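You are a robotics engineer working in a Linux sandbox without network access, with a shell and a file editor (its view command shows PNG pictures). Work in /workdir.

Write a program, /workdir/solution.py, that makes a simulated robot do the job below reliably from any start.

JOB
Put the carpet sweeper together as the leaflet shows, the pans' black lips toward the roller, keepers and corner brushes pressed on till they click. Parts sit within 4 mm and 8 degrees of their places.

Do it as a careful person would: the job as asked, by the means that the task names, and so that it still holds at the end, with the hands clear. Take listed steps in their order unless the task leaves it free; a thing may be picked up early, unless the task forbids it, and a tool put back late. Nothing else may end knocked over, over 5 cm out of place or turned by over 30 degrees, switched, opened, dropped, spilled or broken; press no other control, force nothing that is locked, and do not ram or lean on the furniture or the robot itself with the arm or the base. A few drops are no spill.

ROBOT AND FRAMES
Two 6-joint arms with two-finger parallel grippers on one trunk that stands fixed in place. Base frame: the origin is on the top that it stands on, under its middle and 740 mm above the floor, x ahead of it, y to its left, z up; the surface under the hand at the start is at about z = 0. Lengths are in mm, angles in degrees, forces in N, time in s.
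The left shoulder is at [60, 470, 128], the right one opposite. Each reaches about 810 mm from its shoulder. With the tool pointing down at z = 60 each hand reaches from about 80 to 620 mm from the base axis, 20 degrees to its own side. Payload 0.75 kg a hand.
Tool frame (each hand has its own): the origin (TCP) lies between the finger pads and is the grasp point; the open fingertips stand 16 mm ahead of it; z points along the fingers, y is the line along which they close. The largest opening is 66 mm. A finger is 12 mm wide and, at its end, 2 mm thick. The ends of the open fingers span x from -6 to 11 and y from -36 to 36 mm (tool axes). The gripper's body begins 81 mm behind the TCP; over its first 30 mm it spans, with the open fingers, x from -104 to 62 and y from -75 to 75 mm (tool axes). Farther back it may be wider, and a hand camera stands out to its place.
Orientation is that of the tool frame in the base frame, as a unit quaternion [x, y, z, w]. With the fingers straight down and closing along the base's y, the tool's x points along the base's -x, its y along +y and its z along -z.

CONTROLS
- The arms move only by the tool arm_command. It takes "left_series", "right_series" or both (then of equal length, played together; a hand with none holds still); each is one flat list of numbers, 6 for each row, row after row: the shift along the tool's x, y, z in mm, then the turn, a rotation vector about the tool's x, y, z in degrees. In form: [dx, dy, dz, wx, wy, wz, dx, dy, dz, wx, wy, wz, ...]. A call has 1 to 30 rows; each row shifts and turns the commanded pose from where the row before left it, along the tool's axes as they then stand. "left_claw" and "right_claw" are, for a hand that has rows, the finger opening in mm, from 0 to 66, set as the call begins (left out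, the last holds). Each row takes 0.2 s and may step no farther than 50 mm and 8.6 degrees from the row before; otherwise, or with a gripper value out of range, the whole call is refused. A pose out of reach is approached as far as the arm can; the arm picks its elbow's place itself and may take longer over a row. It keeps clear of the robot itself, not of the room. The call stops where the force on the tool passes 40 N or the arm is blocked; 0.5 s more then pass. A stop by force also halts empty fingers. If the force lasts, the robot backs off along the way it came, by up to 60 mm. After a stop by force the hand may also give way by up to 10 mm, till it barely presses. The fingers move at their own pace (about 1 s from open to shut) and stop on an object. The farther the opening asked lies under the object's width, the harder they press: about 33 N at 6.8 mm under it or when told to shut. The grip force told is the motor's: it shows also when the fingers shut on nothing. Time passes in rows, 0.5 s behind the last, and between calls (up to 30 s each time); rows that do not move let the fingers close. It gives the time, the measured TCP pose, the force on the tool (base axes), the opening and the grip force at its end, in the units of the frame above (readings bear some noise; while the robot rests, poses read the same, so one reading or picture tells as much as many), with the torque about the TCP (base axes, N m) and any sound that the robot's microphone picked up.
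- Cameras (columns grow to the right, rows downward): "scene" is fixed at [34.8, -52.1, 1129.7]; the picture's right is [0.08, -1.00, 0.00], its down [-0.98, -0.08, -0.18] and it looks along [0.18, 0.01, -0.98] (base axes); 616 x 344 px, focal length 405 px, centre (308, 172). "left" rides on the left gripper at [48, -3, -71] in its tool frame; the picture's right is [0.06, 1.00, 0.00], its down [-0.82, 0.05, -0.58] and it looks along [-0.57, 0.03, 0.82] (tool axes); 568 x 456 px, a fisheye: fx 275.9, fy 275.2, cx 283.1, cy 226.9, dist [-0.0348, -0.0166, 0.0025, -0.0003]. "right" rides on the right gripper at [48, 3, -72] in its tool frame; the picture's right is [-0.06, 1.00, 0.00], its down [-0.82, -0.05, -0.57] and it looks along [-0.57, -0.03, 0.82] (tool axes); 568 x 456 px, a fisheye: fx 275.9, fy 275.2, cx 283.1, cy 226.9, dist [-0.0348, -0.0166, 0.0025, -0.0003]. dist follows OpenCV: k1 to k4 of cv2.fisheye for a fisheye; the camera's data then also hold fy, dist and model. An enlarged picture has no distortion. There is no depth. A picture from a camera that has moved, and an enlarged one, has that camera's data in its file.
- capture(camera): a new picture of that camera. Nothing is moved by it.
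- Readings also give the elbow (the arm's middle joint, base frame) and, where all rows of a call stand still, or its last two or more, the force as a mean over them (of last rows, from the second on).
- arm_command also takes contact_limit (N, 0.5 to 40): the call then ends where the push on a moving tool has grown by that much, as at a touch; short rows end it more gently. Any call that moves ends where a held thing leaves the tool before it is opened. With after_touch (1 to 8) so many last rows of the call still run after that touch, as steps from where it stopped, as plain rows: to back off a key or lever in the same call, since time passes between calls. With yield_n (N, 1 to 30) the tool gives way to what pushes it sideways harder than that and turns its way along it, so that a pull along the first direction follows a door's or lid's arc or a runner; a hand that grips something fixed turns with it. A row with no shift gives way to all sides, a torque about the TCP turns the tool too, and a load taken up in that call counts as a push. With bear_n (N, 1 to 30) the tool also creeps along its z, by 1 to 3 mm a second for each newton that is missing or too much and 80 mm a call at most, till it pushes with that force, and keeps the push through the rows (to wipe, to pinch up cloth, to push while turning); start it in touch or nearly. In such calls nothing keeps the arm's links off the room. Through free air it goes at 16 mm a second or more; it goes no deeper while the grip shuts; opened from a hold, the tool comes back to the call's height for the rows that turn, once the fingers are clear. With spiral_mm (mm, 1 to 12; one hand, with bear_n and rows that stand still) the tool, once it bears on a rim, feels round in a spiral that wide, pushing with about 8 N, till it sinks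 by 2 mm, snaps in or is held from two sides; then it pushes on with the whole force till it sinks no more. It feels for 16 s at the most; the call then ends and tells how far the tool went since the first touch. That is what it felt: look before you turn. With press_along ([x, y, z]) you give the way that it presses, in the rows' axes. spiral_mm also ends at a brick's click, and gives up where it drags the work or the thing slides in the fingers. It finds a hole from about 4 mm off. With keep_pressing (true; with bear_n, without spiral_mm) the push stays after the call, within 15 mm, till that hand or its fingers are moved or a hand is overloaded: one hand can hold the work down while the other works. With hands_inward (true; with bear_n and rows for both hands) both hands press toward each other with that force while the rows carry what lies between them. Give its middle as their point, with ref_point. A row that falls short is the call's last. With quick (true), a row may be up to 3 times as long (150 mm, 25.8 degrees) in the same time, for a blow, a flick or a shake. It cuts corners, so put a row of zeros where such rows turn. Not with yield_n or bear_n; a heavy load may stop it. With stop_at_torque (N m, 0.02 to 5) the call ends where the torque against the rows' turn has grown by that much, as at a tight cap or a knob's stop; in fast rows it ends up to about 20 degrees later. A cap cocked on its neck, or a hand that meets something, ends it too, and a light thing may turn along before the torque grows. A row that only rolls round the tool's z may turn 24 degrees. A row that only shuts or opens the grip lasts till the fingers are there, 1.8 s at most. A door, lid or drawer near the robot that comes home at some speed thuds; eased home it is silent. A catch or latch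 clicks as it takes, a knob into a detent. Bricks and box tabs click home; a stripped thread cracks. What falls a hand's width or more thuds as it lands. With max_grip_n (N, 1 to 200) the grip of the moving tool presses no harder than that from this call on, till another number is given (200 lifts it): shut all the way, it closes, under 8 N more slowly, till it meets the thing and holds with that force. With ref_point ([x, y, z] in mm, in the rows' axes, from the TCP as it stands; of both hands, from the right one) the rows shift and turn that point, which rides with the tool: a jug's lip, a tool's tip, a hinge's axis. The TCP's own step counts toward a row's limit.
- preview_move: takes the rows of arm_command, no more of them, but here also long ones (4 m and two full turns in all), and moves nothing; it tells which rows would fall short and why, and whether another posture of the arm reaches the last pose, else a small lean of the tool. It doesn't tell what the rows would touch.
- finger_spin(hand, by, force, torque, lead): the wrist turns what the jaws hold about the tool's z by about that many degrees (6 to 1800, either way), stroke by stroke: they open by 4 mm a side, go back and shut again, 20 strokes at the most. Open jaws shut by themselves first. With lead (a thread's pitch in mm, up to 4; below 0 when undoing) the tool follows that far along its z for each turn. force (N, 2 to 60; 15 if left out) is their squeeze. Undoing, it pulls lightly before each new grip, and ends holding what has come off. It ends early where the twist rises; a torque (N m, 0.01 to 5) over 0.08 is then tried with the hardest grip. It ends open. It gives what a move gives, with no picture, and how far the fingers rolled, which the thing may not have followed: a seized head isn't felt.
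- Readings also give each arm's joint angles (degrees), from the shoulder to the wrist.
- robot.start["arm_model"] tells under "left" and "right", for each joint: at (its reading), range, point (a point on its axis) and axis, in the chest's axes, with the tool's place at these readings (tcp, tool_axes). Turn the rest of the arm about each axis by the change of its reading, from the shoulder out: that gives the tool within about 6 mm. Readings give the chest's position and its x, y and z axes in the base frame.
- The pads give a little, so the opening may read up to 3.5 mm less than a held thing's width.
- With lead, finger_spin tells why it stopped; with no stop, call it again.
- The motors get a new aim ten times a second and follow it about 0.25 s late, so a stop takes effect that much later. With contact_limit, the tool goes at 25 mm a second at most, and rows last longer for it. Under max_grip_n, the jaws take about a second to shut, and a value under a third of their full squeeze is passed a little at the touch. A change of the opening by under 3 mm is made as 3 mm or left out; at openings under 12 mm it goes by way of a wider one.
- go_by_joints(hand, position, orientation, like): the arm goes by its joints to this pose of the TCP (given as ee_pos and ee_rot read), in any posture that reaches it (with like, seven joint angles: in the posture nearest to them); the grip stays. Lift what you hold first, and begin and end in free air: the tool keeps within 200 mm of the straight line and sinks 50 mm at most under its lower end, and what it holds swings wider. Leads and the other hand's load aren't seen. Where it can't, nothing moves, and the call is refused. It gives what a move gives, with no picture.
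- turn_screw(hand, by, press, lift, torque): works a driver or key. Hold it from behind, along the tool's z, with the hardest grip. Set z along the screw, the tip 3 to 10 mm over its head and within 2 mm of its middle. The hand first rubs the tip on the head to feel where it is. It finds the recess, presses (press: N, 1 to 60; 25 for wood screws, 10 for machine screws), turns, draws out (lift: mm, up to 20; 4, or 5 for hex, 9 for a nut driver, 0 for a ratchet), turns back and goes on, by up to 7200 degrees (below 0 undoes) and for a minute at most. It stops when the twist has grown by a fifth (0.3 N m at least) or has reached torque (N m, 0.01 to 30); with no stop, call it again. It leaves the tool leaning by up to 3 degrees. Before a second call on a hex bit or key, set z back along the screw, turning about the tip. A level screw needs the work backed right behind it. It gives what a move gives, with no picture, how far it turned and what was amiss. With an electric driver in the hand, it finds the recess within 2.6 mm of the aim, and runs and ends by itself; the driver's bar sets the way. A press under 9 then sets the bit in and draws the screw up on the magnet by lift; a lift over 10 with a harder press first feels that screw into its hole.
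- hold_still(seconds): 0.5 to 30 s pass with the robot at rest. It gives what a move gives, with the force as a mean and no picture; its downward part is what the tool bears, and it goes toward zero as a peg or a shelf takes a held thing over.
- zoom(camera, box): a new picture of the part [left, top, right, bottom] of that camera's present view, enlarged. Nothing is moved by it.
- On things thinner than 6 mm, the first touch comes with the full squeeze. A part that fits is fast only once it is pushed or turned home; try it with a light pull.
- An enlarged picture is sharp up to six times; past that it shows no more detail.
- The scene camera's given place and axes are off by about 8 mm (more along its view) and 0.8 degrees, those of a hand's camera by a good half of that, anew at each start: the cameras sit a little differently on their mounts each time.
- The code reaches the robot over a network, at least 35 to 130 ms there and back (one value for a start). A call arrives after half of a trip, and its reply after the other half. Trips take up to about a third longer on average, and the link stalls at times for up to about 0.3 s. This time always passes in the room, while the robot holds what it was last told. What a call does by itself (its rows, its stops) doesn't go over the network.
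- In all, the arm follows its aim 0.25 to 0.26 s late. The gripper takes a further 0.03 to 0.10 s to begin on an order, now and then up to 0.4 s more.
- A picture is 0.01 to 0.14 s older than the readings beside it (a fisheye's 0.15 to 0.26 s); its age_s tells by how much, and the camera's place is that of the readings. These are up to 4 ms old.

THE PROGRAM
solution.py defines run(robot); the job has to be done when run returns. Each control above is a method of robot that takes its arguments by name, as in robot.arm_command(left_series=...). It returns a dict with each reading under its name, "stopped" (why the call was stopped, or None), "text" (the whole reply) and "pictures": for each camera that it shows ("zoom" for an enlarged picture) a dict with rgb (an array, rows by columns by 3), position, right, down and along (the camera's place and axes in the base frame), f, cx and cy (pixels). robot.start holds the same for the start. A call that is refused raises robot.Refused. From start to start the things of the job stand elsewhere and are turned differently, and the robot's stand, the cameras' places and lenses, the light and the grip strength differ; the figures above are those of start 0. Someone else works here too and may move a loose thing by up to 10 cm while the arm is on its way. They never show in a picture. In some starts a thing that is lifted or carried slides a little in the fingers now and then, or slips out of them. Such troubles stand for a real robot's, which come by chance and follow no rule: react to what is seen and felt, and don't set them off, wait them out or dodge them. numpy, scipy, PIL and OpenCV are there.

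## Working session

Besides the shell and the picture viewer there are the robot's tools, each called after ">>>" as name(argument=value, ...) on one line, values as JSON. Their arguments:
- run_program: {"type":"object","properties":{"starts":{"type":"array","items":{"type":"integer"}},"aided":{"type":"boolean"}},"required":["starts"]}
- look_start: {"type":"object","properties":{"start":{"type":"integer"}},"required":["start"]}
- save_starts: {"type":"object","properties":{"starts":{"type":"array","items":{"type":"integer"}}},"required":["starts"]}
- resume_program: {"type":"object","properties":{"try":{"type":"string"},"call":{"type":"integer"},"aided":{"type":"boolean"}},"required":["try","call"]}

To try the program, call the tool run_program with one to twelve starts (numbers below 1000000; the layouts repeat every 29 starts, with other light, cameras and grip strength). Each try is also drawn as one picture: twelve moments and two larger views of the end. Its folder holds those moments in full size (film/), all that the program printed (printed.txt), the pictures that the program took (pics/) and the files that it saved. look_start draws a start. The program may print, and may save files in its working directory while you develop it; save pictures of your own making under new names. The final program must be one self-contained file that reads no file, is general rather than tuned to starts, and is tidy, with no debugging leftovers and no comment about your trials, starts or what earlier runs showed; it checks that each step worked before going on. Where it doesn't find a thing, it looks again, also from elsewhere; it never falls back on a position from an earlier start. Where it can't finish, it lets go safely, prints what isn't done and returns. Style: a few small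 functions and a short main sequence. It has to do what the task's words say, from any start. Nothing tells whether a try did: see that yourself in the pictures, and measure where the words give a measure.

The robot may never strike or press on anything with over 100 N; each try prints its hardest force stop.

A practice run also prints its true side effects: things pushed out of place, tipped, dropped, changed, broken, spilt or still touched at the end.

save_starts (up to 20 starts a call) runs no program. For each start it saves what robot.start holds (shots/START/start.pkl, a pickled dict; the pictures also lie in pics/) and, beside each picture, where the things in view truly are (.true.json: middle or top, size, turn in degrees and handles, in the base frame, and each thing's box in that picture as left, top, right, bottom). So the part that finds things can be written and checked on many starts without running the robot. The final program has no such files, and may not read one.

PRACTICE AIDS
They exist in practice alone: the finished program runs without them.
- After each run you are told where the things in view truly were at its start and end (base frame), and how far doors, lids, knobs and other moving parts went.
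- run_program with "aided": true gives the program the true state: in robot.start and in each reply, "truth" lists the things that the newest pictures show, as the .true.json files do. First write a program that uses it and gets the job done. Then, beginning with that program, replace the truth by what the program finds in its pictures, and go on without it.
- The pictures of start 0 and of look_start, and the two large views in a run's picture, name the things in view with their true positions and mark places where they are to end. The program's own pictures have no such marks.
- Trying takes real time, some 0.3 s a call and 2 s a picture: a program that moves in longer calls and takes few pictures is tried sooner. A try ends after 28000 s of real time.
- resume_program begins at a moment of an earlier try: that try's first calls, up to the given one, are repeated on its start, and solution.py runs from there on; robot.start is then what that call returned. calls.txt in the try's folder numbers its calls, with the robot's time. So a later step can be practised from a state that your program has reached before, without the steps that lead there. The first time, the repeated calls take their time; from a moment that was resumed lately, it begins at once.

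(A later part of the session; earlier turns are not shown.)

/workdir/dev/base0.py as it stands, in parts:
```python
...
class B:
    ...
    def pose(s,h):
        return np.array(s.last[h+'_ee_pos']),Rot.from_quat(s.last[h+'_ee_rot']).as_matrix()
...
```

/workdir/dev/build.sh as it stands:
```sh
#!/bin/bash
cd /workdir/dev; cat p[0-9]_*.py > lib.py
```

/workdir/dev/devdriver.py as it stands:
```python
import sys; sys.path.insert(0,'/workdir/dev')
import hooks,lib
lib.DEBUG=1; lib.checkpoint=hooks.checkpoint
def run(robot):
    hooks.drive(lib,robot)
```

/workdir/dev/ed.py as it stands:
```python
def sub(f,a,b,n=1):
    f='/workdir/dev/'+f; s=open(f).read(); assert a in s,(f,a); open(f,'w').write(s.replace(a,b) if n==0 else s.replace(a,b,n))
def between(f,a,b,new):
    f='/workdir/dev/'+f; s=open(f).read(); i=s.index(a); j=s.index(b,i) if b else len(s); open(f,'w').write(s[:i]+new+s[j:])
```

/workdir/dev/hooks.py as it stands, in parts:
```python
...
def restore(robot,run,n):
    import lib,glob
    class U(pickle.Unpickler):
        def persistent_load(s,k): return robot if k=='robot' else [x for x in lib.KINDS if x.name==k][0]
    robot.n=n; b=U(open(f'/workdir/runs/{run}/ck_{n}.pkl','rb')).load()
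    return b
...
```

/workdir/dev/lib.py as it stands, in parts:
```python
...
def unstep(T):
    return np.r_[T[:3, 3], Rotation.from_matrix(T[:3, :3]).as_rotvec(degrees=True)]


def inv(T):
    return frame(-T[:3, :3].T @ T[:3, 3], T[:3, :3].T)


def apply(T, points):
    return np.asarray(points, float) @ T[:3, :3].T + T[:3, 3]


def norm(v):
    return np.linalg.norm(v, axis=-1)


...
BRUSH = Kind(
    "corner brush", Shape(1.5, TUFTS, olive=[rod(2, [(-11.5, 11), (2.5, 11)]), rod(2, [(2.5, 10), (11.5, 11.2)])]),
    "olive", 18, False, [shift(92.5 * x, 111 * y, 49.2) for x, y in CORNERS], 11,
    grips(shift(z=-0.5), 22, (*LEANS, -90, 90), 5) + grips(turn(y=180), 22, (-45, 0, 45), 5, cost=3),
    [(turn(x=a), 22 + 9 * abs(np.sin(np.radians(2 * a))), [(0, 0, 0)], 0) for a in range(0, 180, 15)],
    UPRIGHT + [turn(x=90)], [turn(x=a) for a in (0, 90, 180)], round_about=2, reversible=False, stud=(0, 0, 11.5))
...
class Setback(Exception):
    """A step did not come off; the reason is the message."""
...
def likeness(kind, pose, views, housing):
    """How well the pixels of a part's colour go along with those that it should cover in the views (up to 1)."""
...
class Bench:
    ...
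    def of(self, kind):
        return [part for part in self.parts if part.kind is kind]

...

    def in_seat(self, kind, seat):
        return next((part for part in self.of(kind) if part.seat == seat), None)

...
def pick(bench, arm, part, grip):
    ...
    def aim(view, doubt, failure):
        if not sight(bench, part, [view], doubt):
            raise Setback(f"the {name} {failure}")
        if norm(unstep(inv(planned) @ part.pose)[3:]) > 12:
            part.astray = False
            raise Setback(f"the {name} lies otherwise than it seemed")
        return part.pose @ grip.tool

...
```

```bash
cd /workdir; for r in runs/045*; do echo $r; grep -v "^  \(housing\|part\|held\|way up\|push\|tips\|left\)" $r/out.txt | cut -c1-170 | head -110; done
```

```text
runs/045_start193
restored ('041_start193', 195) 0.49999999999998224
corner brush 0 195
 plan right 6 22 cost 0.3 0.3 0.0 to [396. -76.  49.   0.  -0.  -6.]
  grip 20.1 33.1 [-0.3  0.1  0.6  0.3 -0.1  0.1]
DROP 208
corner brush: dropped for practice; trying again
corner brush 0 211
 examine corner brush [356. -72.  62.] 0.42 [359. -67.  12. 164.  47.  -8.] 220
corner brush 0 220
 plan right 6 22 cost 101.9 0.3 0.0 to [396. -78.  49.   0.  -0.  -6.]
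 plan right 47 22.0 cost 39.8 8.9 4.6 to [ 108.    5.   12.   -0.   -0. -150.]
  grip 21.1 33.3 [ 8.3 -1.5 -8.9 -0.6  1.5 -1.1]
  down [ 8.2 -0.2 -2.  -0.4 -1.6 -0. ] [1.0, 3.1, -1.5]
corner brush 0 244
 plan right 6 22 cost 0.3 0.3 0.0 to [396. -78.  49.   0.  -0.  -6.]
  grip 20.6 33.3 [ 0.3 -0.3 -1.1 -0.4  0.4  0.1]
  hover [-0.3  0.  13.3 -0.3  1.  -0.1]
  down [ 0.2  0.5 -0.3 -0.6  0.4 -0.4] [0.3, 0.1, 6.0]
  seat [ 0.6  0.5  0.2  0.1 -0.6 -0.6]
  HEARD snap
corner brush 1 284
 plan left 5 22 cost 0.3 0.3 0.0 to [420. 141.  50.   0.  -0.  -6.]
  grip 19.9 32.7 [-0.3  0.6  1.1  0.  -0.   0.2]
DROP 299
corner brush: dropped for practice; trying again
corner brush 1 305
 examine corner brush [386. 155.  74.] 0.62 [ 387.  147.   16. -176.  -33.   -3.] 314
corner brush 1 314
 plan left 5 22 cost 101.7 0.3 0.0 to [420. 143.  50.  -0.  -0.  -7.]
 plan left 80 26.5 cost 45.0 12.7 4.6 to [105.   5.  12.   0.   0.   0.]
  grip 22.6 33.3 [ 2.2  3.2 -6.6 -0.4 -0.1 -0.1]
  down [-0.3 -1.5 -0.3  0.2 -0.   0.3] [0.1, -0.4, 6.0]
corner brush 1 341
 plan left 18 22 cost 0.3 0.3 0.0 to [420. 143.  50.  -0.  -0.  -7.]
  grip 20.1 33.1 [ 0.4 -0.   0.8 -0.1  0.  -0.3]
  hover [-0.2  0.4 13.9 -0.5 -0.4  0. ]
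  down [-4.6  0.3  6.4 -0.6  1.   0. ] [0.2, 0.2, 7.0]
  seat [-5.4  1.1  8.  -1.1 -0.3  0.1]
  hover [ 0.  -0.2 15.  -0.2 -0.4  0.1]
  down [-0.7  0.4  2.6  0.  -0.9  0.1] [2.0, -2.2, 2.4]
  seat [-1.4  0.4  1.7 -0.3 -1.5  0.1]
  HEARD snap
corner brush 2 391
 plan right 5 22 cost 0.3 0.3 0.0 to [213. -59.  52.  -0.   0.  -8.]
  grip 19.9 32.8 [-0.2 -0.7  1.3 -0.4 -0.4  0.2]
DROP 407
corner brush: dropped for practice; trying again
corner brush 2 413
 examine corner brush [231. -65.  75.] 0.5 [233. -64.  14.  11.   8. -89.] 424
corner brush 2 424
 plan right 6 22 cost 101.8 0.3 0.0 to [214. -61.  49.  -0.  -0.  -7.]
 plan right 6 22 cost 101.8 0.3 0.0 to [214. -61.  49.  -0.  -0.  -7.]
corner brush: there is no way to take hold of the corner brush where it lies; trying again
corner brush 2 424
 examine corner brush [233. -64.  14.] 0.63 [388. -82.  55. -34.  -2. 133.] 434
 examine corner brush [388. -82.  55.] 0.57 [ 233.  -66.   13.  -41. -174.    6.] 443
corner brush 2 443
 plan right 17 22 cost 1.0 0.6 0.0 to [214. -61.  49.   0.  -0.  -8.]
  grip 21.0 32.9 [-0.4  0.3  0.3  0.1 -0.4  0.3]
corner brush: stopped in row 17 (right hand): the held thing left the tool; the commanded pose is now the measured one; trying again
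corner brush 2 464
 examine corner brush [ 341. -346.  198.] 0.69 [ 349. -337.   87.   -4.   14.  -39.] 473
corner brush 2 473
 plan right 6 22 cost 0.3 0.3 0.0 to [214. -61.  49.   0.  -0.  -8.]
  grip 20.4 33.0 [ 0.3 -0.1 -0.4 -0.1 -0.1  0.1]
  down [ 1.4 -1.8 -4.1 -0.7 -0.6  0.2] [0.1, -1.7, 0.4]
corner brush: the corner brush does not go into its place; trying again
corner brush 2 525
 examine corner brush [105. -38.   7.] 0.71 [102. -36.  11.   9.  94. -65.] 538
corner brush 2 538
 plan right 18 22 cost 0.5 0.3 0.0 to [ 240. -228.   49.    0.    0.  -14.]
corner brush: the corner brush is not where it was; trying again
corner brush 2 540
 examine corner brush [ 349. -337.   87.] 0.63 [ 410. -275.   73.   20.    1.  160.] 552
 examine corner brush [ 410. -275.   73.] 0.67 [ 410. -275.   73.    2.   14.   20.] 564
corner brush 2 564
 plan right 5 22 cost 0.4 0.3 0.0 to [ 239. -228.   49.    0.    0.  -14.]
  grip 19.9 32.6 [-0.3 -0.6  0.2 -0.6  0.3 -0.1]
  HEARD pop
  down [-1.2 -0.1  1.5 -0.   0.  -0.2] [-0.9, -2.9, 5.7]
corner brush: the corner brush does not go into its place; trying again
corner brush 2 625
 plan right 6 22 cost 0.3 0.3 0.0 to [ 214. -155.   49.    0.    0.  -70.]
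  grip 20.1 33.6 [-0.4  0.4  1.1 -0.1 -0.3  0. ]
  down [-4.2 -1.5 -0.7  0.4  0.5  0.3] [0.7, 3.0, -0.5]
corner brush: the corner brush does not go into its place; trying again
corner brush 2 673
 plan right 19 22 cost 0.5 0.3 0.0 to [ 218. -150.   49.    0.    0.  -83.]
  grip 20.2 32.9 [-0.4  0.   0.  -0.2 -0.1 -0.2]
  down [-3.  -1.1 -1.3 -0.2  0.2 -0.2] [-1.2, -3.5, 2.5]
corner brush: the corner brush does not go into its place; trying again
corner brush 2 721
 plan right 6 22 cost 0.8 0.3 0.0 to [ 221. -160.   49.    0.    0.  -84.]
  grip 20.2 33.1 [-0.9  0.2  1.2 -0.1  0.1 -0.1]
  down [ 0.1  5.  -0.3  0.9 -0.  -0.1] [1.2, 3.2, 0.1]
corner brush: the corner brush does not go into its place; trying again
corner brush 2 784
 plan right 5 22 cost 0.7 0.3 0.0 to [ 220. -171.   49.    0.    0.  -84.]
  grip 20.2 32.8 [ 0.1  0.  -1.2 -0.1  0.3  0. ]
  down [ 4.1 -5.2  1.8 -1.  -0.4  0. ] [0.2, 3.0, -0.7]
corner brush: the corner brush does not go into its place; trying again
corner brush 2 834
 plan right 18 22 cost 0.4 0.3 0.0 to [ 234. -182.   49.    0.    0.  -88.]
  grip 20.2 33.4 [ 0.5 -0.1 -1.  -0.1  0.4  0. ]
  down [-4.1 -4.   1.7  0.   1.3  0.2] [0.4, 2.6, 2.1]
corner brush: the corner brush does not go into its place; trying again
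corner brush 2 883
 plan right 5 22 cost 0.3 0.3 0.0 to [ 227. -192.   49.    0.    0.  -84.]
  grip 19.9 33.2 [ 0.1  0.4  0.5  0.4 -0.1 -0. ]
  down [-5.6  1.3 -0.   0.4  0.6  0.4] [0.4, 3.6, -0.6]
```

```bash
cd /workdir/dev; cat p7_find.py; tail -25 ../runs/045_start193/out.txt | cut -c1-200
```

```text
# ---------------------------------------------------------------- finding the parts

CELL, CORNER, EXTENT = 2.0, np.array([-120.0, -740.0]), np.array([820.0, 1400.0])  # the mapped part of the table
GRID = np.moveaxis(np.mgrid[:EXTENT[0]:CELL, :EXTENT[1]:CELL, :1], 0, -1)[:, :, 0] + [*CORNER, 0]
LOOK_ALIKE = {"dark": ("dark", "bristles", "rubber"), "olive": ("olive", "yellow")}


@dataclasses.dataclass(eq=False)
class Part:
    kind: Kind
    pose: np.ndarray
    seat: int = None  # which of its kind's seats it lies in
    clicked: bool = False
    astray: bool = False  # whether it has to be looked for near that pose


def from_above(views, colour, level):
    """How much of a colour the views show at each cell of the table; the view from most nearly above counts most."""
    points, total, weights = (GRID + np.multiply.outer(level, UP)).reshape(-1, 3), 0, 1e-5
    for view in views:
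        clear = 1 - silhouette(view, view.hidden)
        clear[int(0.66 * len(clear)):] = 0
        pixels = view.pixels(points)
        weight = (unit(view.pose[:3, 3] - points)[:, 2] ** 24 * view.shows(pixels)).reshape(GRID.shape[:2])
        pixels = pixels.reshape(*weight.shape, 2)
        weight *= sample(cv2.erode(clear, np.ones((11, 11))), pixels)
        total, weights = total + weight * sample(view.colour(colour), pixels), weights + weight
    return (total / weights).astype(np.float32)


def painted(size, outlines):
    """A mask with the convex hull of each set of points (column, row) filled in."""
    mask = np.zeros(size, np.uint8)
    for points in outlines:
        cv2.fillConvexPoly(mask, cv2.convexHull((8 * points).clip(-3e4, 3e4).astype(np.int32)), 1, shift=3)
    return mask


def silhouette(view, things):
    solids = [apply(pose, points) for shape, pose, _ in things for points in shape.solids]
    return painted(view.size[::-1], map(view.pixels, solids))


def footprint(kind, pose, half=56):
    """The patch of colour which a part in this pose makes from above, cell by cell."""
    cells = np.moveaxis(np.mgrid[-half:half + 1, -half:half + 1, -1:0], 0, -1).reshape(-1, 3) * CELL
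    mask = kind.shape.shows(kind.colour, apply(inv(pose), cells), apply(inv(pose), 1000 * UP))
    return mask.reshape(2 * half + 1, -1).astype(np.float32), cells[mask, :2].mean(0)


def patches(kind, colours):
    """Where a map of its colour looks like a kind of part, clearest first: for each place the poses to try."""
    best, trials = -1, []
    for rest in kind.rests:
        _, middle = footprint(kind, rest)
        poses = [turn(z=yaw) @ shift(*-middle) @ rest for yaw in range(0, 180, 5 if kind.long else 20)]
        masks = [footprint(kind, pose)[0] for pose in poses]
        rings = [cv2.dilate(mask, np.ones((9, 9))) - mask for mask in masks]
        answers = np.array([cv2.filter2D(colours, -1, a / a.sum() - b / b.sum()) for a, b in zip(masks, rings)])
        best = np.maximum(best, answers.max(0))
        flips = (0, 180) if kind is PAN or rest is not kind.rests[0] else (0,)
        trials += [(answers.argmax(0), turn(z=flip) @ poses) for flip in flips]
    peaks = map(tuple, np.argwhere((best == ndimage.maximum_filter(best, 21)) & (best > 0.15)))
    for cell in sorted(peaks, key=lambda cell: -best[cell]):
        yield [shift(*GRID[cell]) @ poses[which[cell]] for which, poses in trials]


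def best_views(views, point, count=2):
    """The views that show a point from nearest."""
    def shown(view):
        clear = not any(s.hides(apply(inv(at), [point]), apply(inv(at), view.pose[:3, 3]), 5)[0]
                        for s, at, _ in view.hidden)
        return clear and view.shows(view.pixels([point]), 15)[0]
    return sorted(filter(shown, views), key=lambda view: norm(view.pose[:3, 3] - point))[:count]


def likeness(kind, pose, views, housing):
    """How well the pixels of a part's colour go along with those that it should cover in the views (up to 1)."""
    seen, drawn = [0, 1, 0, 1], [0, 0, 1, 1]
    for view in views:
        near = cv2.dilate(silhouette(view, [(kind.shape, pose, 0)]), np.ones((9, 9))) > silhouette(view, view.hidden)
        pixels, eye = np.argwhere(near)[::near.sum() // 2000 + 1], view.pose[:3, 3]
        far = eye + 1000 * view.rays(pixels[:, ::-1])
        covered = HOUSING.crossings(apply(inv(housing), far), apply(inv(housing), eye)).max(1)
        seen += list(view.colour(kind.colour)[tuple(pixels.T)])
        drawn += list(kind.shape.shows(kind.colour, apply(inv(pose), far), apply(inv(pose), eye), covered))
    return np.corrcoef(seen, drawn)[0, 1]


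def recognise(bench, kind, poses, views):
    """How well a part of this kind explains a patch, and the pose in which it does so best."""
    views, best = best_views(views, poses[0][:3, 3]), (0.0, poses[0])
    on_housing = bench.over_housing(poses[0][:3, 3])
    heights, moves, turns = ((6, 26, 46), (7, 7, 8), (7, 7, 6)) if on_housing else ((4,), (5, 5, 0.8), (1, 1, 4))
    others = bench.things() if on_housing else ()
    for guess in (shift(z=height) @ pose for pose in poses for height in heights):
        pose, share = fit(kind.shape, guess, kind.spread(guess, moves, turns), views, others)
        score = share * likeness(kind, pose, views, bench.housing)
        if score > best[0]:
            best = score, pose
    return best


def spot(bench, kind, views):
    """Adds the missing parts of a kind that the views show to the bench; gives other places that have its colour."""
    known = [apply(part.pose, points) for part in bench.parts for points in part.kind.shape.solids
             if part.kind.colour in LOOK_ALIKE.get(kind.colour, [kind.colour])]
    taken = painted(GRID.shape[:2], [(points[:, :2] - CORNER)[:, ::-1] / CELL for points in known])
    colours = from_above(views, kind.colour, kind.level + 25 * bench.over_housing(GRID))
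    colours *= 1 - cv2.dilate(taken, np.ones((7, 7)))
    places = (poses for poses in patches(kind, colours) if bench.may_lie_at(poses[0][:3, 3]))
    others = []
    for poses in itertools.islice(places, 16):
        if len(bench.of(kind)) == len(kind.seats):
            break
        if all(norm(poses[0][:2, 3] - part.pose[:2, 3]) > 20 for part in bench.of(kind)):
            score, pose = recognise(bench, kind, poses, views)
            if DEBUG: print(' spot', kind.name, round(float(score), 2), pose[:3, 3].round().tolist())
            if score > 0.3 and all(norm(pose[:2, 3] - part.pose[:2, 3]) > 20 for part in bench.of(kind)):
                bench.parts.append(Part(kind, pose))
            elif all(norm(pose[:2, 3] - other[:2, 3]) > 80 for other in others):
                others.append(pose)
    return others


# ---------------------------------------------------------------- finding a part that has fallen, however it lies

GRAIN = 2.5
SPACE = np.moveaxis(np.mgrid[-150:151:GRAIN, -150:151:GRAIN, -10:121:GRAIN], 0, -1)  # cells round a point of the table


def colour_votes(bench, colour, views, cells):
    """For each cell in space, how well the views agree that it has a colour which no known thing accounts for."""
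    known = [apply(pose, points) for shape, pose, _ in bench.things()
             for points, paint in zip(shape.solids, shape.paints) if paint in LOOK_ALIKE.get(colour, [colour])]
    votes = 0
    for view in views:
        unsure = painted(view.size[::-1], map(view.pixels, known)) | silhouette(view, view.hidden)
        image = np.where(cv2.dilate(unsure, np.ones((5, 5))), np.float32(0.35), view.colour(colour))
        pixels = view.pixels(cells.reshape(-1, 3))
        votes += np.where(view.shows(pixels), sample(image, pixels.reshape(len(cells), -1, 2)).ravel(), 0.2)
    above = cells[..., 2] > bench.relief().ground(cells) - 3
    return above * (votes.reshape(above.shape) / len(views)) ** 2


def clues(kind):
    """For each colour of a part, its main one first: points just inside of its edges, and points beside them."""
    shape = kind.shape
    edges = {paint: shape.colour == paint for paint in (kind.colour, *shape.paints) if paint != "steel"}
    if kind is BRUSH:
        edges["green"] = shape.p[:, 2] < 2
    for paint, which in edges.items():
        i = RNG.choice(np.flatnonzero(which & ~shape.marked), 100)
        yield paint, shape.p[i] + np.multiply.outer([-1, 6], unit(shape.a[i] + shape.b[i]))


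def random_poses(kind, votes, cells, count=6000):
    """Poses in or across the clusters of votes."""
    chance = np.maximum(votes - ndimage.uniform_filter(votes, 21), 1e-6).ravel() ** 2
    a, b = RNG.choice(cells.reshape(-1, 3), (2, count), p=chance / chance.sum())
    along = unit(b - a + 1e-3)
    side = unit(np.cross(along, RNG.normal(size=a.shape)))
    poses = np.tile(np.eye(4), (count, 1, 1))
    poses[:, :3] = np.stack([side, along, np.cross(side, along), (a + b) / 2 if kind.long else a], -1)
    return poses


def distinct(kind, poses, worth, apart, count):
    """The poses of most worth, leaving out each that is like a better one."""
    marks = (poses[:, :3] * [0, 40 * (kind.round_about != 2), 40 * (kind.round_about != 1), 1]).reshape(len(poses), -1)
    order, chosen = np.argsort(-worth), []
    while len(order) and len(chosen) < count:
        chosen.append(order[0])
        order = order[norm(marks[order] - marks[order[0]]) > apart]
    return poses[chosen], worth[chosen]


def likely_poses(kind, evidence, cells):
    """Poses in which a part's colours cover the votes for them; many random ones climb, and the best are kept."""
    def worth_of(poses):
        total = 0
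        for field, probes in fields:
            points = probes[:, None] @ poses[:, :3, :3].swapaxes(1, 2) + poses[:, None, :3, 3]
            index = ((points - cells[0, 0, 0]) / GRAIN).round().astype(int).clip(0, np.array(field.shape) - 1)
            inside, beside = field[tuple(np.moveaxis(index, -1, 0))].mean(-1)
            total += inside - beside / 2
        return total

    poses = random_poses(kind, evidence[0][0], cells)
    for blur, stride, apart, count in ((2, 6, 6, 1000), (1.2, 3, 10, 300), (0.7, 1.5, 15, 100)):
        fields = [(ndimage.gaussian_filter(votes, blur), probes) for votes, probes in evidence]
        poses, worth = distinct(kind, poses, worth_of(poses), apart, count)
        for _ in range(30):
            moves, turns = RNG.normal(size=(2, len(poses), 3)) * RNG.uniform(0.2, 1.2, (2, len(poses), 1)) * stride
            tried = poses.copy()
            tried[:, :3, 3] += moves
            tried[:, :3, :3] @= Rotation.from_rotvec(turns * ([3, 8, 3] if kind.long else 6), degrees=True).as_matrix()
            better = (value := worth_of(tried)) > worth
            poses[better], worth[better] = tried[better], value[better]
    return distinct(kind, poses, worth, 20, 16)[0]


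def locate(bench, kind, views, point, guesses):
    """How well a part of this kind that is not yet known shows near a point, and its pose."""
    def fitted(guess):
        pose, share = fit(kind.shape, guess, kind.spread(guess, (4, 4, 4), (8, 8, 8)), views, bench.things())
        known = any(norm(pose[:3, 3] - part.pose[:3, 3]) < 12 for part in bench.of(kind))
        return 0.0 if known else share * likeness(kind, pose, views, bench.housing), pose

    cells, found = SPACE + point * [1, 1, 0], [*map(fitted, guesses)]
    evidence = [(colour_votes(bench, paint, views, cells), probes) for paint, probes in clues(kind)]
    for _ in range(2):
        found += map(fitted, [*likely_poses(kind, evidence, cells), *likely_poses(kind, evidence[:1], cells)])
        _, pose = max(found, key=score_of)
        found += [fitted(pose @ turn(z=flip) @ turn(y=roll)) for flip in (0, 180) for roll in range(0, 360, 30)]
        if max(map(score_of, found)) > 0.5:
            break
    return max(found, key=score_of)
DEBUG=0
  housing 0.26 [ 4.3  9.3  0.2 -0.   0.2  1.2]
  housing 0.28 [-36.8 -39.1   2.5  -0.2   0.3  -3.7]
  held 19.8
  part 0.89 0.62 [-0.  -0.  -0.   0.   0.1  0. ]
  housing 0.26 [ 4.6  9.6 -0.1  0.3  0.1  1.5]
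  housing 0.15 [  4.  -40.4   3.   -0.2   0.2   3. ]
  held 19.8
  part 0.89 0.61 [-0.  -0.1 -0.1 -0.2  0.   0. ]
  housing 0.23 [ 0.3 10.4 -0.1  0.3  0.1  1.2]
  housing 0.19 [ -5.7 -37.5   3.5   0.2   0.1   3.3]
  held 19.8
  part 0.84 0.72 [-0.   0.   0.   0.1 -0.   0. ]
  down [ 1.3  1.3 -1.3 -0.  -0.5  0.3] [0.3, -5.1, 7.7]
  part 0.93 0.87 [-0.5 -0.3 -1.2 -0.2  0.1  0. ]
corner brush: the corner brush does not go into its place; trying again
Traceback (most recent call last):
  File "/workdir/dev/hooks.py", line 67, in drive
    if job: job(robot,benches)
            ~~~^^^^^^^^^^^^^^^
  File "solution.py", line 16, in job
    todo.append(d); lib.fill_seat(b,lib.BRUSH,s)
                    ~~~~~~~~~~~~~^^^^^^^^^^^^^^^
  File "/workdir/dev/lib.py", line 1775, in fill_seat
    raise GiveUp(f"a {kind.name} would not go into its place")
lib.GiveUp: a corner brush would not go into its place
```

```bash
cd /workdir/dev; python - <<'E'
from ed import *
sub('p7_find.py','''        known = any(norm(pose[:3, 3] - part.pose[:3, 3]) < 12 for part in bench.of(kind))
        return 0.0 if known else share * likeness(kind, pose, views, bench.housing), pose
''','''        return 0.0 if bench.lying_at(kind, pose) else share * likeness(kind, pose, views, bench.housing), pose
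''')
sub('p9_job.py','''    def in_seat(self, kind, seat):''','''    def lying_at(self, kind, pose):
        return [part for part in self.of(kind) if norm(pose[:3, 3] - part.pose[:3, 3]) < (12 if kind.long else 19)]

    def in_seat(self, kind, seat):''')
sub('p9_job.py','''            raise Setback(f"the {name} {failure}")
''','''            raise Setback(f"the {name} {failure}")
        if any(other.seat is not None for other in bench.lying_at(part.kind, part.pose)):
            raise Setback(f"that {name} is one that has been fitted")
''')
E
./build.sh; cd ..; sed -n '/^corner brush 2 424/,/stopped in row 17/p' runs/045_start193/out.txt | tail -32 | cut -c1-150; cd dev; python - <<'E'
import lib,hooks
from lib import *
class R: pass
b=hooks.restore(R(),'045_start193',443)
for p in b.of(BRUSH): print(p.seat,p.clicked,p.pose[:3,3],apply(inv(b.housing),p.pose[:3,3]))
print(unstep(b.housing))
b=hooks.restore(R(),'045_start193',424)
for p in b.of(BRUSH): print(p.seat,p.clicked,p.pose[:3,3],apply(inv(b.housing),p.pose[:3,3]))
print(unstep(b.housing))
E
```

```text
corner brush 2 424
 plan right 6 22 cost 101.8 0.3 0.0 to [214. -61.  49.  -0.  -0.  -7.]
 plan right 6 22 cost 101.8 0.3 0.0 to [214. -61.  49.  -0.  -0.  -7.]
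corner brush: there is no way to take hold of the corner brush where it lies; trying again
corner brush 2 424
  housing 0.92 [ 0.   0.4  0.3  0.1 -0.1 -0.1]
 examine corner brush [233. -64.  14.] 0.63 [388. -82.  55. -34.  -2. 133.] 434
  housing 0.88 [ 0.3 -0.5 -0.4 -0.   0.2 -0.1]
 examine corner brush [388. -82.  55.] 0.57 [ 233.  -66.   13.  -41. -174.    6.] 443
  way up 1.8 -2.4
  left corner brush 0 [ -9.2   2.5   6.6  -3.7 -26.5  -6.4]
corner brush 2 443
 plan right 17 22 cost 1.0 0.6 0.0 to [214. -61.  49.   0.  -0.  -8.]
  way up 4.7 -3.4
  part 0.81 0.6 [-9.8 -3.5 -5.   0.1  0.   0. ]
  part 0.7 0.55 [-1.6  0.2  0.6  0.   0.  -0. ]
  part 0.6 0.51 [-1.  -0.8 -0.2  0.1 -0.  -0. ]
  part 0.0 0.49 [0. 0. 0. 0. 0. 0.]
  grip 21.0 32.9 [-0.4  0.3  0.3  0.1 -0.4  0.3]
  held 21.0
  part 0.49 0.4 [-0.1 -0.2 -0.7 -0.2  0.1  0. ]
  part 0.95 0.75 [  2.7   0.9 -10.3  -1.6  -7.5   0. ]
  housing 0.18 [ 2.5  0.5  0.2 -0.1  0.3  2.6]
  housing 0.19 [-19.2  -6.2   0.1   0.1  -0.1  -1.2]
corner brush: stopped in row 17 (right hand): the held thing left the tool; the commanded pose is now the measured one; trying again
None False [ 233.11 -478.58   14.65] [ -18.34 -522.04   15.16]
0 True [397.39 -86.11  46.57] [  92.77 -111.32   46.9 ]
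1 True [425.85 135.27  48.46] [ 91.8  111.87  48.7 ]
None False [388.37 -82.06  55.48] [  83.3  -108.49   55.81]
[320.11  36.49  -0.29   0.02  -0.    -7.57]
None False [ 233.11 -478.58   14.65] [ -19.72 -522.16   14.57]
0 True [397.39 -85.58  46.96] [  92.77 -111.32   46.9 ]
1 True [425.1  135.9   48.63] [ 91.8  111.87  48.7 ]
None False [232.99 -63.67  14.49] [ -73.15 -110.71   14.74]
[319.78  36.71  -0.17  -0.04  -0.1   -7.38]
```

```bash
cd /workdir; cp dev/devdriver.py solution.py
```

```text
(no output)
```

>>> run_program(starts=[234,235,236,237,238,239,242,243])

```text
start 234: the program ran to its end; ended at 1143 s after 661 calls; force stops 0; side effects: none; picture: runs/046_start234/film.png
truly, at the start (base frame, mm): carpet sweeper housing middle [332.0, 2.0, 24.0], turned -91.0 degrees; brush roller middle [467.0, 300.0, 29.0], turned -90.0 degrees; sweeper comb middle [403.0, 300.0, 31.0], turned -90.0 degrees; dust pan middle [476.0, -341.0, 30.0], turned -91.0 degrees; sweeper wheel middle [309.0, -214.0, 31.0], turned -90.0 degrees; sweeper wheel middle [309.0, -278.0, 31.0], turned -90.0 degrees; sweeper comb middle [358.0, 300.0, 31.0], turned -90.0 degrees; dust pan middle [35.0, -261.0, 26.0], turned 107.0 degrees; sweeper wheel middle [309.0, -342.0, 31.0], turned -90.0 degrees; sweeper wheel middle [309.0, -406.0, 31.0], turned -90.0 degrees; axle keeper middle [207.0, 187.0, 15.0], turned -90.0 degrees; corner brush middle [314.0, -480.0, 12.0], turned -22.0 degrees; corner brush middle [486.0, -68.0, 12.0], turned -156.0 degrees; axle keeper middle [66.0, 299.0, 12.0], turned -7.0 degrees; corner brush middle [156.0, -197.0, 12.0], turned -84.0 degrees; corner brush middle [217.0, -383.0, 16.0], turned 61.0 degrees
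truly, at the end (base frame, mm): carpet sweeper housing middle [332.0, 2.0, 24.0], turned -91.0 degrees; brush roller middle [332.0, 4.0, 38.0], turned -91.0 degrees; sweeper comb middle [302.0, 2.0, 35.0], turned 89.0 degrees; dust pan middle [260.0, 4.0, 31.0], turned 89.0 degrees; sweeper wheel middle [278.0, -106.0, 36.0], turned 89.0 degrees; sweeper wheel middle [381.0, -110.0, 36.0], turned -91.0 degrees; sweeper comb middle [362.0, 1.0, 35.0], turned -91.0 degrees; dust pan middle [406.0, 1.0, 31.0], turned -91.0 degrees; sweeper wheel middle [282.0, 115.0, 36.0], turned 89.0 degrees; sweeper wheel middle [386.0, 112.0, 36.0], turned 89.0 degrees; axle keeper middle [334.0, 92.0, 48.0], turned -91.0 degrees; corner brush middle [422.0, -111.0, 50.0], turned -112.0 degrees; corner brush middle [242.0, 115.0, 50.0], turned -126.0 degrees; axle keeper middle [330.0, -88.0, 48.0], turned 89.0 degrees; corner brush middle [427.0, 111.0, 50.0], turned -137.0 degrees; corner brush middle [237.0, -107.0, 50.0], turned 16.0 degrees
The sweeper is put together.
 661 calls

start 235: the program ran to its end; ended at 1139 s after 660 calls; force stops 0; side effects: none; picture: runs/046_start235/film.png
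truly, at the start (base frame, mm): carpet sweeper housing middle [328.0, -4.0, 24.0], turned -87.0 degrees; brush roller middle [467.0, 300.0, 29.0], turned -90.0 degrees; sweeper comb middle [403.0, 300.0, 31.0], turned -90.0 degrees; dust pan middle [475.0, -310.0, 30.0], turned -90.0 degrees; sweeper wheel middle [309.0, -214.0, 31.0], turned -90.0 degrees; sweeper wheel middle [309.0, -278.0, 31.0], turned -90.0 degrees; sweeper comb middle [358.0, 300.0, 31.0], turned -90.0 degrees; dust pan middle [388.0, -310.0, 30.0], turned -90.0 degrees; sweeper wheel middle [309.0, -342.0, 31.0], turned -90.0 degrees; sweeper wheel middle [309.0, -406.0, 31.0], turned -90.0 degrees; axle keeper middle [311.0, 140.0, 6.0], turned -86.0 degrees; corner brush middle [137.0, -35.0, 12.0], turned -93.0 degrees; corner brush middle [173.0, -390.0, 12.0], turned -67.0 degrees; axle keeper middle [215.0, 346.0, 15.0], turned 139.0 degrees; corner brush middle [357.0, -514.0, 12.0], turned -20.0 degrees; corner brush middle [132.0, -221.0, 12.0], turned -168.0 degrees
truly, at the end (base frame, mm): carpet sweeper housing middle [327.0, -4.0, 24.0], turned -87.0 degrees; brush roller middle [328.0, -5.0, 38.0], turned -87.0 degrees; sweeper comb middle [298.0, -6.0, 35.0], turned -87.0 degrees; dust pan middle [401.0, 1.0, 31.0], turned -87.0 degrees; sweeper wheel middle [281.0, -116.0, 36.0], turned 93.0 degrees; sweeper wheel middle [373.0, 110.0, 36.0], turned 93.0 degrees; sweeper comb middle [358.0, -3.0, 35.0], turned 93.0 degrees; dust pan middle [255.0, -6.0, 31.0], turned 93.0 degrees; sweeper wheel middle [385.0, -112.0, 36.0], turned -87.0 degrees; sweeper wheel middle [270.0, 104.0, 36.0], turned -87.0 degrees; axle keeper middle [332.0, -94.0, 48.0], turned 93.0 degrees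; corner brush middle [425.0, -110.0, 50.0], turned 0.0 degrees; corner brush middle [230.0, 102.0, 50.0], turned 132.0 degrees; axle keeper middle [323.0, 86.0, 48.0], turned 93.0 degrees; corner brush middle [241.0, -119.0, 50.0], turned -150.0 degrees; corner brush middle [414.0, 112.0, 50.0], turned 121.0 degrees
comb: stopped in row 6 (left hand): the held thing left the tool; the commanded
The sweeper is put together.
 660 calls

start 236: the program ran to its end; ended at 1305 s after 736 calls; force stops 0; side effects: none; picture: runs/046_start236/film.png
truly, at the start (base frame, mm): carpet sweeper housing middle [342.0, 10.0, 24.0], turned -94.0 degrees; brush roller middle [468.0, 300.0, 29.0], turned -90.0 degrees; sweeper comb middle [403.0, 300.0, 31.0], turned -90.0 degrees; dust pan middle [467.0, -346.0, 30.0], turned 92.0 degrees; sweeper wheel middle [309.0, -214.0, 31.0], turned -90.0 degrees; sweeper wheel middle [309.0, -278.0, 31.0], turned -90.0 degrees; sweeper comb middle [358.0, 300.0, 31.0], turned -90.0 degrees; dust pan middle [388.0, -310.0, 30.0], turned -90.0 degrees; sweeper wheel middle [309.0, -342.0, 31.0], turned -90.0 degrees; sweeper wheel middle [309.0, -406.0, 31.0], turned -90.0 degrees; axle keeper middle [130.0, 110.0, 12.0], turned 161.0 degrees; corner brush middle [132.0, -133.0, 12.0], turned 103.0 degrees; corner brush middle [226.0, -398.0, 16.0], turned 145.0 degrees; axle keeper middle [216.0, 375.0, 15.0], turned 173.0 degrees; corner brush middle [164.0, -270.0, 12.0], turned -83.0 degrees; corner brush middle [237.0, -491.0, 12.0], turned -107.0 degrees
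truly, at the end (base frame, mm): carpet sweeper housing middle [342.0, 10.0, 24.0], turned -94.0 degrees; brush roller middle [342.0, 12.0, 38.0], turned -94.0 degrees; sweeper comb middle [372.0, 9.0, 35.0], turned 86.0 degrees; dust pan middle [271.0, 16.0, 31.0], turned 86.0 degrees; sweeper wheel middle [387.0, -104.0, 36.0], turned 86.0 degrees; sweeper wheel middle [283.0, -97.0, 36.0], turned -94.0 degrees; sweeper comb middle [312.0, 11.0, 35.0], turned -94.0 degrees; dust pan middle [415.0, 6.0, 31.0], turned -94.0 degrees; sweeper wheel middle [298.0, 123.0, 36.0], turned -94.0 degrees; sweeper wheel middle [401.0, 117.0, 36.0], turned 86.0 degrees; axle keeper middle [348.0, 100.0, 48.0], turned -94.0 degrees; corner brush middle [426.0, -107.0, 50.0], turned -99.0 degrees; corner brush middle [242.0, -95.0, 50.0], turned 50.0 degrees; axle keeper middle [335.0, -80.0, 48.0], turned 86.0 degrees; corner brush middle [442.0, 114.0, 50.0], turned 96.0 degrees; corner brush middle [257.0, 127.0, 50.0], turned 86.0 degrees
corner brush: the corner brush has been moved
The sweeper is put together.
 736 calls

start 237: the program ran to its end; ended at 1195 s after 658 calls; force stops 0; side effects: none; picture: runs/046_start237/film.png
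truly, at the start (base frame, mm): carpet sweeper housing middle [328.0, -11.0, 24.0], turned -90.0 degrees; brush roller middle [468.0, 300.0, 29.0], turned -90.0 degrees; sweeper comb middle [403.0, 300.0, 31.0], turned -90.0 degrees; dust pan middle [475.0, -310.0, 30.0], turned -90.0 degrees; sweeper wheel middle [309.0, -214.0, 31.0], turned -90.0 degrees; sweeper wheel middle [309.0, -278.0, 31.0], turned -90.0 degrees; sweeper comb middle [358.0, 300.0, 31.0], turned -90.0 degrees; dust pan middle [589.0, -334.0, 26.0], turned 87.0 degrees; sweeper wheel middle [309.0, -342.0, 31.0], turned -90.0 degrees; sweeper wheel middle [309.0, -406.0, 31.0], turned -90.0 degrees; axle keeper middle [198.0, 233.0, 14.0], turned 12.0 degrees; corner brush middle [371.0, -464.0, 12.0], turned -177.0 degrees; corner brush middle [68.0, -141.0, 12.0], turned 17.0 degrees; axle keeper middle [251.0, 300.0, 18.0], turned 0.0 degrees; corner brush middle [413.0, -192.0, 16.0], turned -5.0 degrees; corner brush middle [134.0, -166.0, 12.0], turned 167.0 degrees
truly, at the end (base frame, mm): carpet sweeper housing middle [328.0, -11.0, 24.0], turned -90.0 degrees; brush roller middle [328.0, -9.0, 38.0], turned 90.0 degrees; sweeper comb middle [298.0, -12.0, 35.0], turned -90.0 degrees; dust pan middle [399.0, -11.0, 31.0], turned -90.0 degrees; sweeper wheel middle [379.0, 100.0, 36.0], turned 91.0 degrees; sweeper wheel middle [276.0, 98.0, 36.0], turned 91.0 degrees; sweeper comb middle [358.0, -10.0, 35.0], turned -90.0 degrees; dust pan middle [254.0, -12.0, 31.0], turned 90.0 degrees; sweeper wheel middle [277.0, -121.0, 36.0], turned 91.0 degrees; sweeper wheel middle [381.0, -122.0, 36.0], turned -90.0 degrees; axle keeper middle [329.0, -101.0, 48.0], turned 90.0 degrees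; corner brush middle [235.0, 100.0, 50.0], turned -101.0 degrees; corner brush middle [421.0, -121.0, 50.0], turned -116.0 degrees; axle keeper middle [327.0, 79.0, 48.0], turned 90.0 degrees; corner brush middle [236.0, -122.0, 50.0], turned -107.0 degrees; corner brush middle [420.0, 101.0, 50.0], turned 153.0 degrees
pan: the pan is not between the fingers
The sweeper is put together.
 658 calls

start 238: the program ran to its end; ended at 963 s after 571 calls; force stops 0; side effects: none; picture: runs/046_start238/film.png
truly, at the start (base frame, mm): carpet sweeper housing middle [265.0, 54.0, 24.0], turned -94.0 degrees; brush roller middle [418.0, 350.0, 29.0], turned -90.0 degrees; sweeper comb middle [353.0, 350.0, 31.0], turned -90.0 degrees; dust pan middle [425.0, -260.0, 30.0], turned -90.0 degrees; sweeper wheel middle [259.0, -164.0, 31.0], turned -90.0 degrees; sweeper wheel middle [259.0, -228.0, 31.0], turned -90.0 degrees; sweeper comb middle [308.0, 350.0, 31.0], turned -90.0 degrees; dust pan middle [338.0, -260.0, 30.0], turned -90.0 degrees; sweeper wheel middle [259.0, -292.0, 31.0], turned -90.0 degrees; sweeper wheel middle [259.0, -356.0, 31.0], turned -90.0 degrees; axle keeper middle [72.0, 269.0, 12.0], turned -160.0 degrees; corner brush middle [430.0, 41.0, 12.0], turned 2.0 degrees; corner brush middle [220.0, -444.0, 12.0], turned -118.0 degrees; axle keeper middle [201.0, 350.0, 18.0], turned 0.0 degrees; corner brush middle [69.0, -207.0, 12.0], turned -149.0 degrees; corner brush middle [30.0, -100.0, 12.0], turned -160.0 degrees
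truly, at the end (base frame, mm): carpet sweeper housing middle [265.0, 53.0, 24.0], turned -94.0 degrees; brush roller middle [266.0, 55.0, 38.0], turned 86.0 degrees; sweeper comb middle [295.0, 50.0, 35.0], turned 86.0 degrees; dust pan middle [194.0, 59.0, 31.0], turned 86.0 degrees; sweeper wheel middle [325.0, 160.0, 36.0], turned -94.0 degrees; sweeper wheel middle [308.0, -61.0, 36.0], turned 86.0 degrees; sweeper comb middle [236.0, 57.0, 35.0], turned -95.0 degrees; dust pan middle [338.0, 48.0, 31.0], turned -94.0 degrees; sweeper wheel middle [205.0, -52.0, 36.0], turned 86.0 degrees; sweeper wheel middle [222.0, 167.0, 36.0], turned 86.0 degrees; axle keeper middle [272.0, 143.0, 48.0], turned -94.0 degrees; corner brush middle [366.0, 157.0, 50.0], turned -49.0 degrees; corner brush middle [182.0, 171.0, 50.0], turned 109.0 degrees; axle keeper middle [258.0, -36.0, 48.0], turned -95.0 degrees; corner brush middle [349.0, -64.0, 50.0], turned 176.0 degrees; corner brush middle [165.0, -50.0, 50.0], turned -133.0 degrees
The sweeper is put together.
 571 calls

start 239: the program ran to its end; ended at 1048 s after 627 calls; force stops 0; side effects: none; picture: runs/046_start239/film.png
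truly, at the start (base frame, mm): carpet sweeper housing middle [337.0, 31.0, 24.0], turned -90.0 degrees; brush roller middle [467.0, 350.0, 29.0], turned -90.0 degrees; sweeper comb middle [403.0, 350.0, 31.0], turned -90.0 degrees; dust pan middle [412.0, -242.0, 30.0], turned 81.0 degrees; sweeper wheel middle [309.0, -164.0, 31.0], turned -90.0 degrees; sweeper wheel middle [309.0, -228.0, 31.0], turned -90.0 degrees; sweeper comb middle [358.0, 350.0, 31.0], turned -90.0 degrees; dust pan middle [46.0, -262.0, 26.0], turned 124.0 degrees; sweeper wheel middle [309.0, -292.0, 31.0], turned -90.0 degrees; sweeper wheel middle [309.0, -356.0, 31.0], turned -90.0 degrees; axle keeper middle [103.0, 112.0, 12.0], turned 146.0 degrees; corner brush middle [494.0, -13.0, 12.0], turned 14.0 degrees; axle keeper middle [239.0, 424.0, 15.0], turned -72.0 degrees; corner brush middle [247.0, -459.0, 12.0], turned 143.0 degrees; corner brush middle [117.0, -78.0, 12.0], turned -96.0 degrees; parts tray middle [363.0, -260.0, 18.0], turned -90.0 degrees
truly, at the end (base frame, mm): carpet sweeper housing middle [337.0, 31.0, 24.0], turned -90.0 degrees; brush roller middle [337.0, 33.0, 38.0], turned 90.0 degrees; sweeper comb middle [307.0, 30.0, 35.0], turned 90.0 degrees; dust pan middle [411.0, 32.0, 31.0], turned -90.0 degrees; sweeper wheel middle [285.0, 142.0, 36.0], turned 90.0 degrees; sweeper wheel middle [389.0, 141.0, 36.0], turned 90.0 degrees; sweeper comb middle [367.0, 29.0, 35.0], turned -90.0 degrees; dust pan middle [265.0, 32.0, 31.0], turned 90.0 degrees; sweeper wheel middle [285.0, -80.0, 36.0], turned 90.0 degrees; sweeper wheel middle [389.0, -80.0, 36.0], turned 90.0 degrees; axle keeper middle [337.0, 121.0, 48.0], turned 90.0 degrees; corner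 brush middle [245.0, 142.0, 50.0], turned 29.0 degrees; corner brush middle [430.0, 141.0, 50.0], turned -177.0 degrees; axle keeper middle [337.0, -59.0, 48.0], turned 90.0 degrees; corner brush middle [244.0, -80.0, 50.0], turned 22.0 degrees; corner brush middle [429.0, -81.0, 50.0], turned 145.0 degrees
The sweeper is put together.
 627 calls

start 242: the program ran to its end; ended at 971 s after 585 calls; force stops 0; side effects: none; picture: runs/046_start242/film.png
truly, at the start (base frame, mm): carpet sweeper housing middle [271.0, 49.0, 24.0], turned -97.0 degrees; brush roller middle [418.0, 350.0, 29.0], turned -90.0 degrees; sweeper comb middle [353.0, 350.0, 31.0], turned -90.0 degrees; dust pan middle [425.0, -260.0, 30.0], turned -90.0 degrees; sweeper wheel middle [259.0, -164.0, 31.0], turned -90.0 degrees; sweeper wheel middle [259.0, -228.0, 31.0], turned -90.0 degrees; sweeper comb middle [308.0, 350.0, 31.0], turned -90.0 degrees; dust pan middle [338.0, -260.0, 30.0], turned -90.0 degrees; sweeper wheel middle [259.0, -292.0, 31.0], turned -90.0 degrees; sweeper wheel middle [259.0, -356.0, 31.0], turned -90.0 degrees; axle keeper middle [253.0, 350.0, 18.0], turned 0.0 degrees; corner brush middle [108.0, -217.0, 12.0], turned -87.0 degrees; corner brush middle [93.0, -290.0, 12.0], turned -156.0 degrees; axle keeper middle [99.0, 314.0, 14.0], turned 126.0 degrees; corner brush middle [329.0, -380.0, 16.0], turned -174.0 degrees; corner brush middle [229.0, -444.0, 12.0], turned 89.0 degrees
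truly, at the end (base frame, mm): carpet sweeper housing middle [271.0, 49.0, 24.0], turned -97.0 degrees; brush roller middle [271.0, 50.0, 38.0], turned 83.0 degrees; sweeper comb middle [241.0, 51.0, 35.0], turned 83.0 degrees; dust pan middle [342.0, 40.0, 31.0], turned -97.0 degrees; sweeper wheel middle [207.0, -54.0, 36.0], turned 84.0 degrees; sweeper wheel middle [335.0, 153.0, 36.0], turned 84.0 degrees; sweeper comb middle [301.0, 44.0, 35.0], turned 83.0 degrees; dust pan middle [200.0, 57.0, 31.0], turned 84.0 degrees; sweeper wheel middle [309.0, -69.0, 36.0], turned 83.0 degrees; sweeper wheel middle [231.0, 164.0, 36.0], turned 83.0 degrees; axle keeper middle [281.0, 138.0, 48.0], turned -96.0 degrees; corner brush middle [375.0, 148.0, 50.0], turned -48.0 degrees; corner brush middle [166.0, -51.0, 50.0], turned 6.0 degrees; axle keeper middle [261.0, -41.0, 48.0], turned 83.0 degrees; corner brush middle [350.0, -72.0, 50.0], turned -77.0 degrees; corner brush middle [192.0, 169.0, 50.0], turned -51.0 degrees
The sweeper is put together.
 585 calls

start 243: the program ran to its end; ended at 1478 s after 835 calls; force stops 0; side effects: none; picture: runs/046_start243/film.png
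truly, at the start (base frame, mm): carpet sweeper housing middle [329.0, -124.0, 24.0], turned -87.0 degrees; brush roller middle [468.0, 200.0, 29.0], turned -90.0 degrees; sweeper comb middle [403.0, 200.0, 31.0], turned -90.0 degrees; dust pan middle [475.0, -410.0, 30.0], turned -90.0 degrees; sweeper wheel middle [309.0, -314.0, 31.0], turned -90.0 degrees; sweeper wheel middle [309.0, -378.0, 31.0], turned -90.0 degrees; sweeper comb middle [358.0, 200.0, 31.0], turned -90.0 degrees; dust pan middle [388.0, -410.0, 30.0], turned -90.0 degrees; sweeper wheel middle [309.0, -442.0, 31.0], turned -90.0 degrees; sweeper wheel middle [309.0, -506.0, 31.0], turned -90.0 degrees; axle keeper middle [303.0, 200.0, 18.0], turned 0.0 degrees; corner brush middle [289.0, -587.0, 12.0], turned -138.0 degrees; corner brush middle [160.0, -109.0, 12.0], turned -30.0 degrees; axle keeper middle [122.0, 208.0, 12.0], turned 9.0 degrees; corner brush middle [338.0, -584.0, 12.0], turned 61.0 degrees; corner brush middle [57.0, -144.0, 12.0], turned -107.0 degrees
truly, at the end (base frame, mm): carpet sweeper housing middle [335.0, -149.0, 24.0], turned -89.0 degrees; brush roller middle [335.0, -149.0, 38.0], turned -89.0 degrees; sweeper comb middle [365.0, -150.0, 35.0], turned -89.0 degrees; dust pan middle [262.0, -150.0, 31.0], turned 91.0 degrees; sweeper wheel middle [285.0, -262.0, 36.0], turned -89.0 degrees; sweeper wheel middle [386.0, -37.0, 36.0], turned 91.0 degrees; sweeper comb middle [305.0, -149.0, 35.0], turned -89.0 degrees; dust pan middle [406.0, -149.0, 31.0], turned -89.0 degrees; sweeper wheel middle [388.0, -260.0, 36.0], turned -89.0 degrees; sweeper wheel middle [281.0, -41.0, 36.0], turned 91.0 degrees; axle keeper middle [336.0, -239.0, 48.0],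 turned 90.0 degrees; corner brush middle [244.0, -262.0, 50.0], turned 133.0 degrees; corner brush middle [241.0, -40.0, 50.0], turned -103.0 degrees; axle keeper middle [334.0, -59.0, 48.0], turned -90.0 degrees; corner brush middle [426.0, -37.0, 50.0], turned -137.0 degrees; corner brush middle [429.0, -259.0, 50.0], turned -135.0 degrees
comb: the comb does not go into its place
comb: the comb does not go into its place
comb: the comb is not where it was
comb: the fingers missed the comb
corner brush: the corner brush is not where it was
The sweeper is put together.
 835 calls
```

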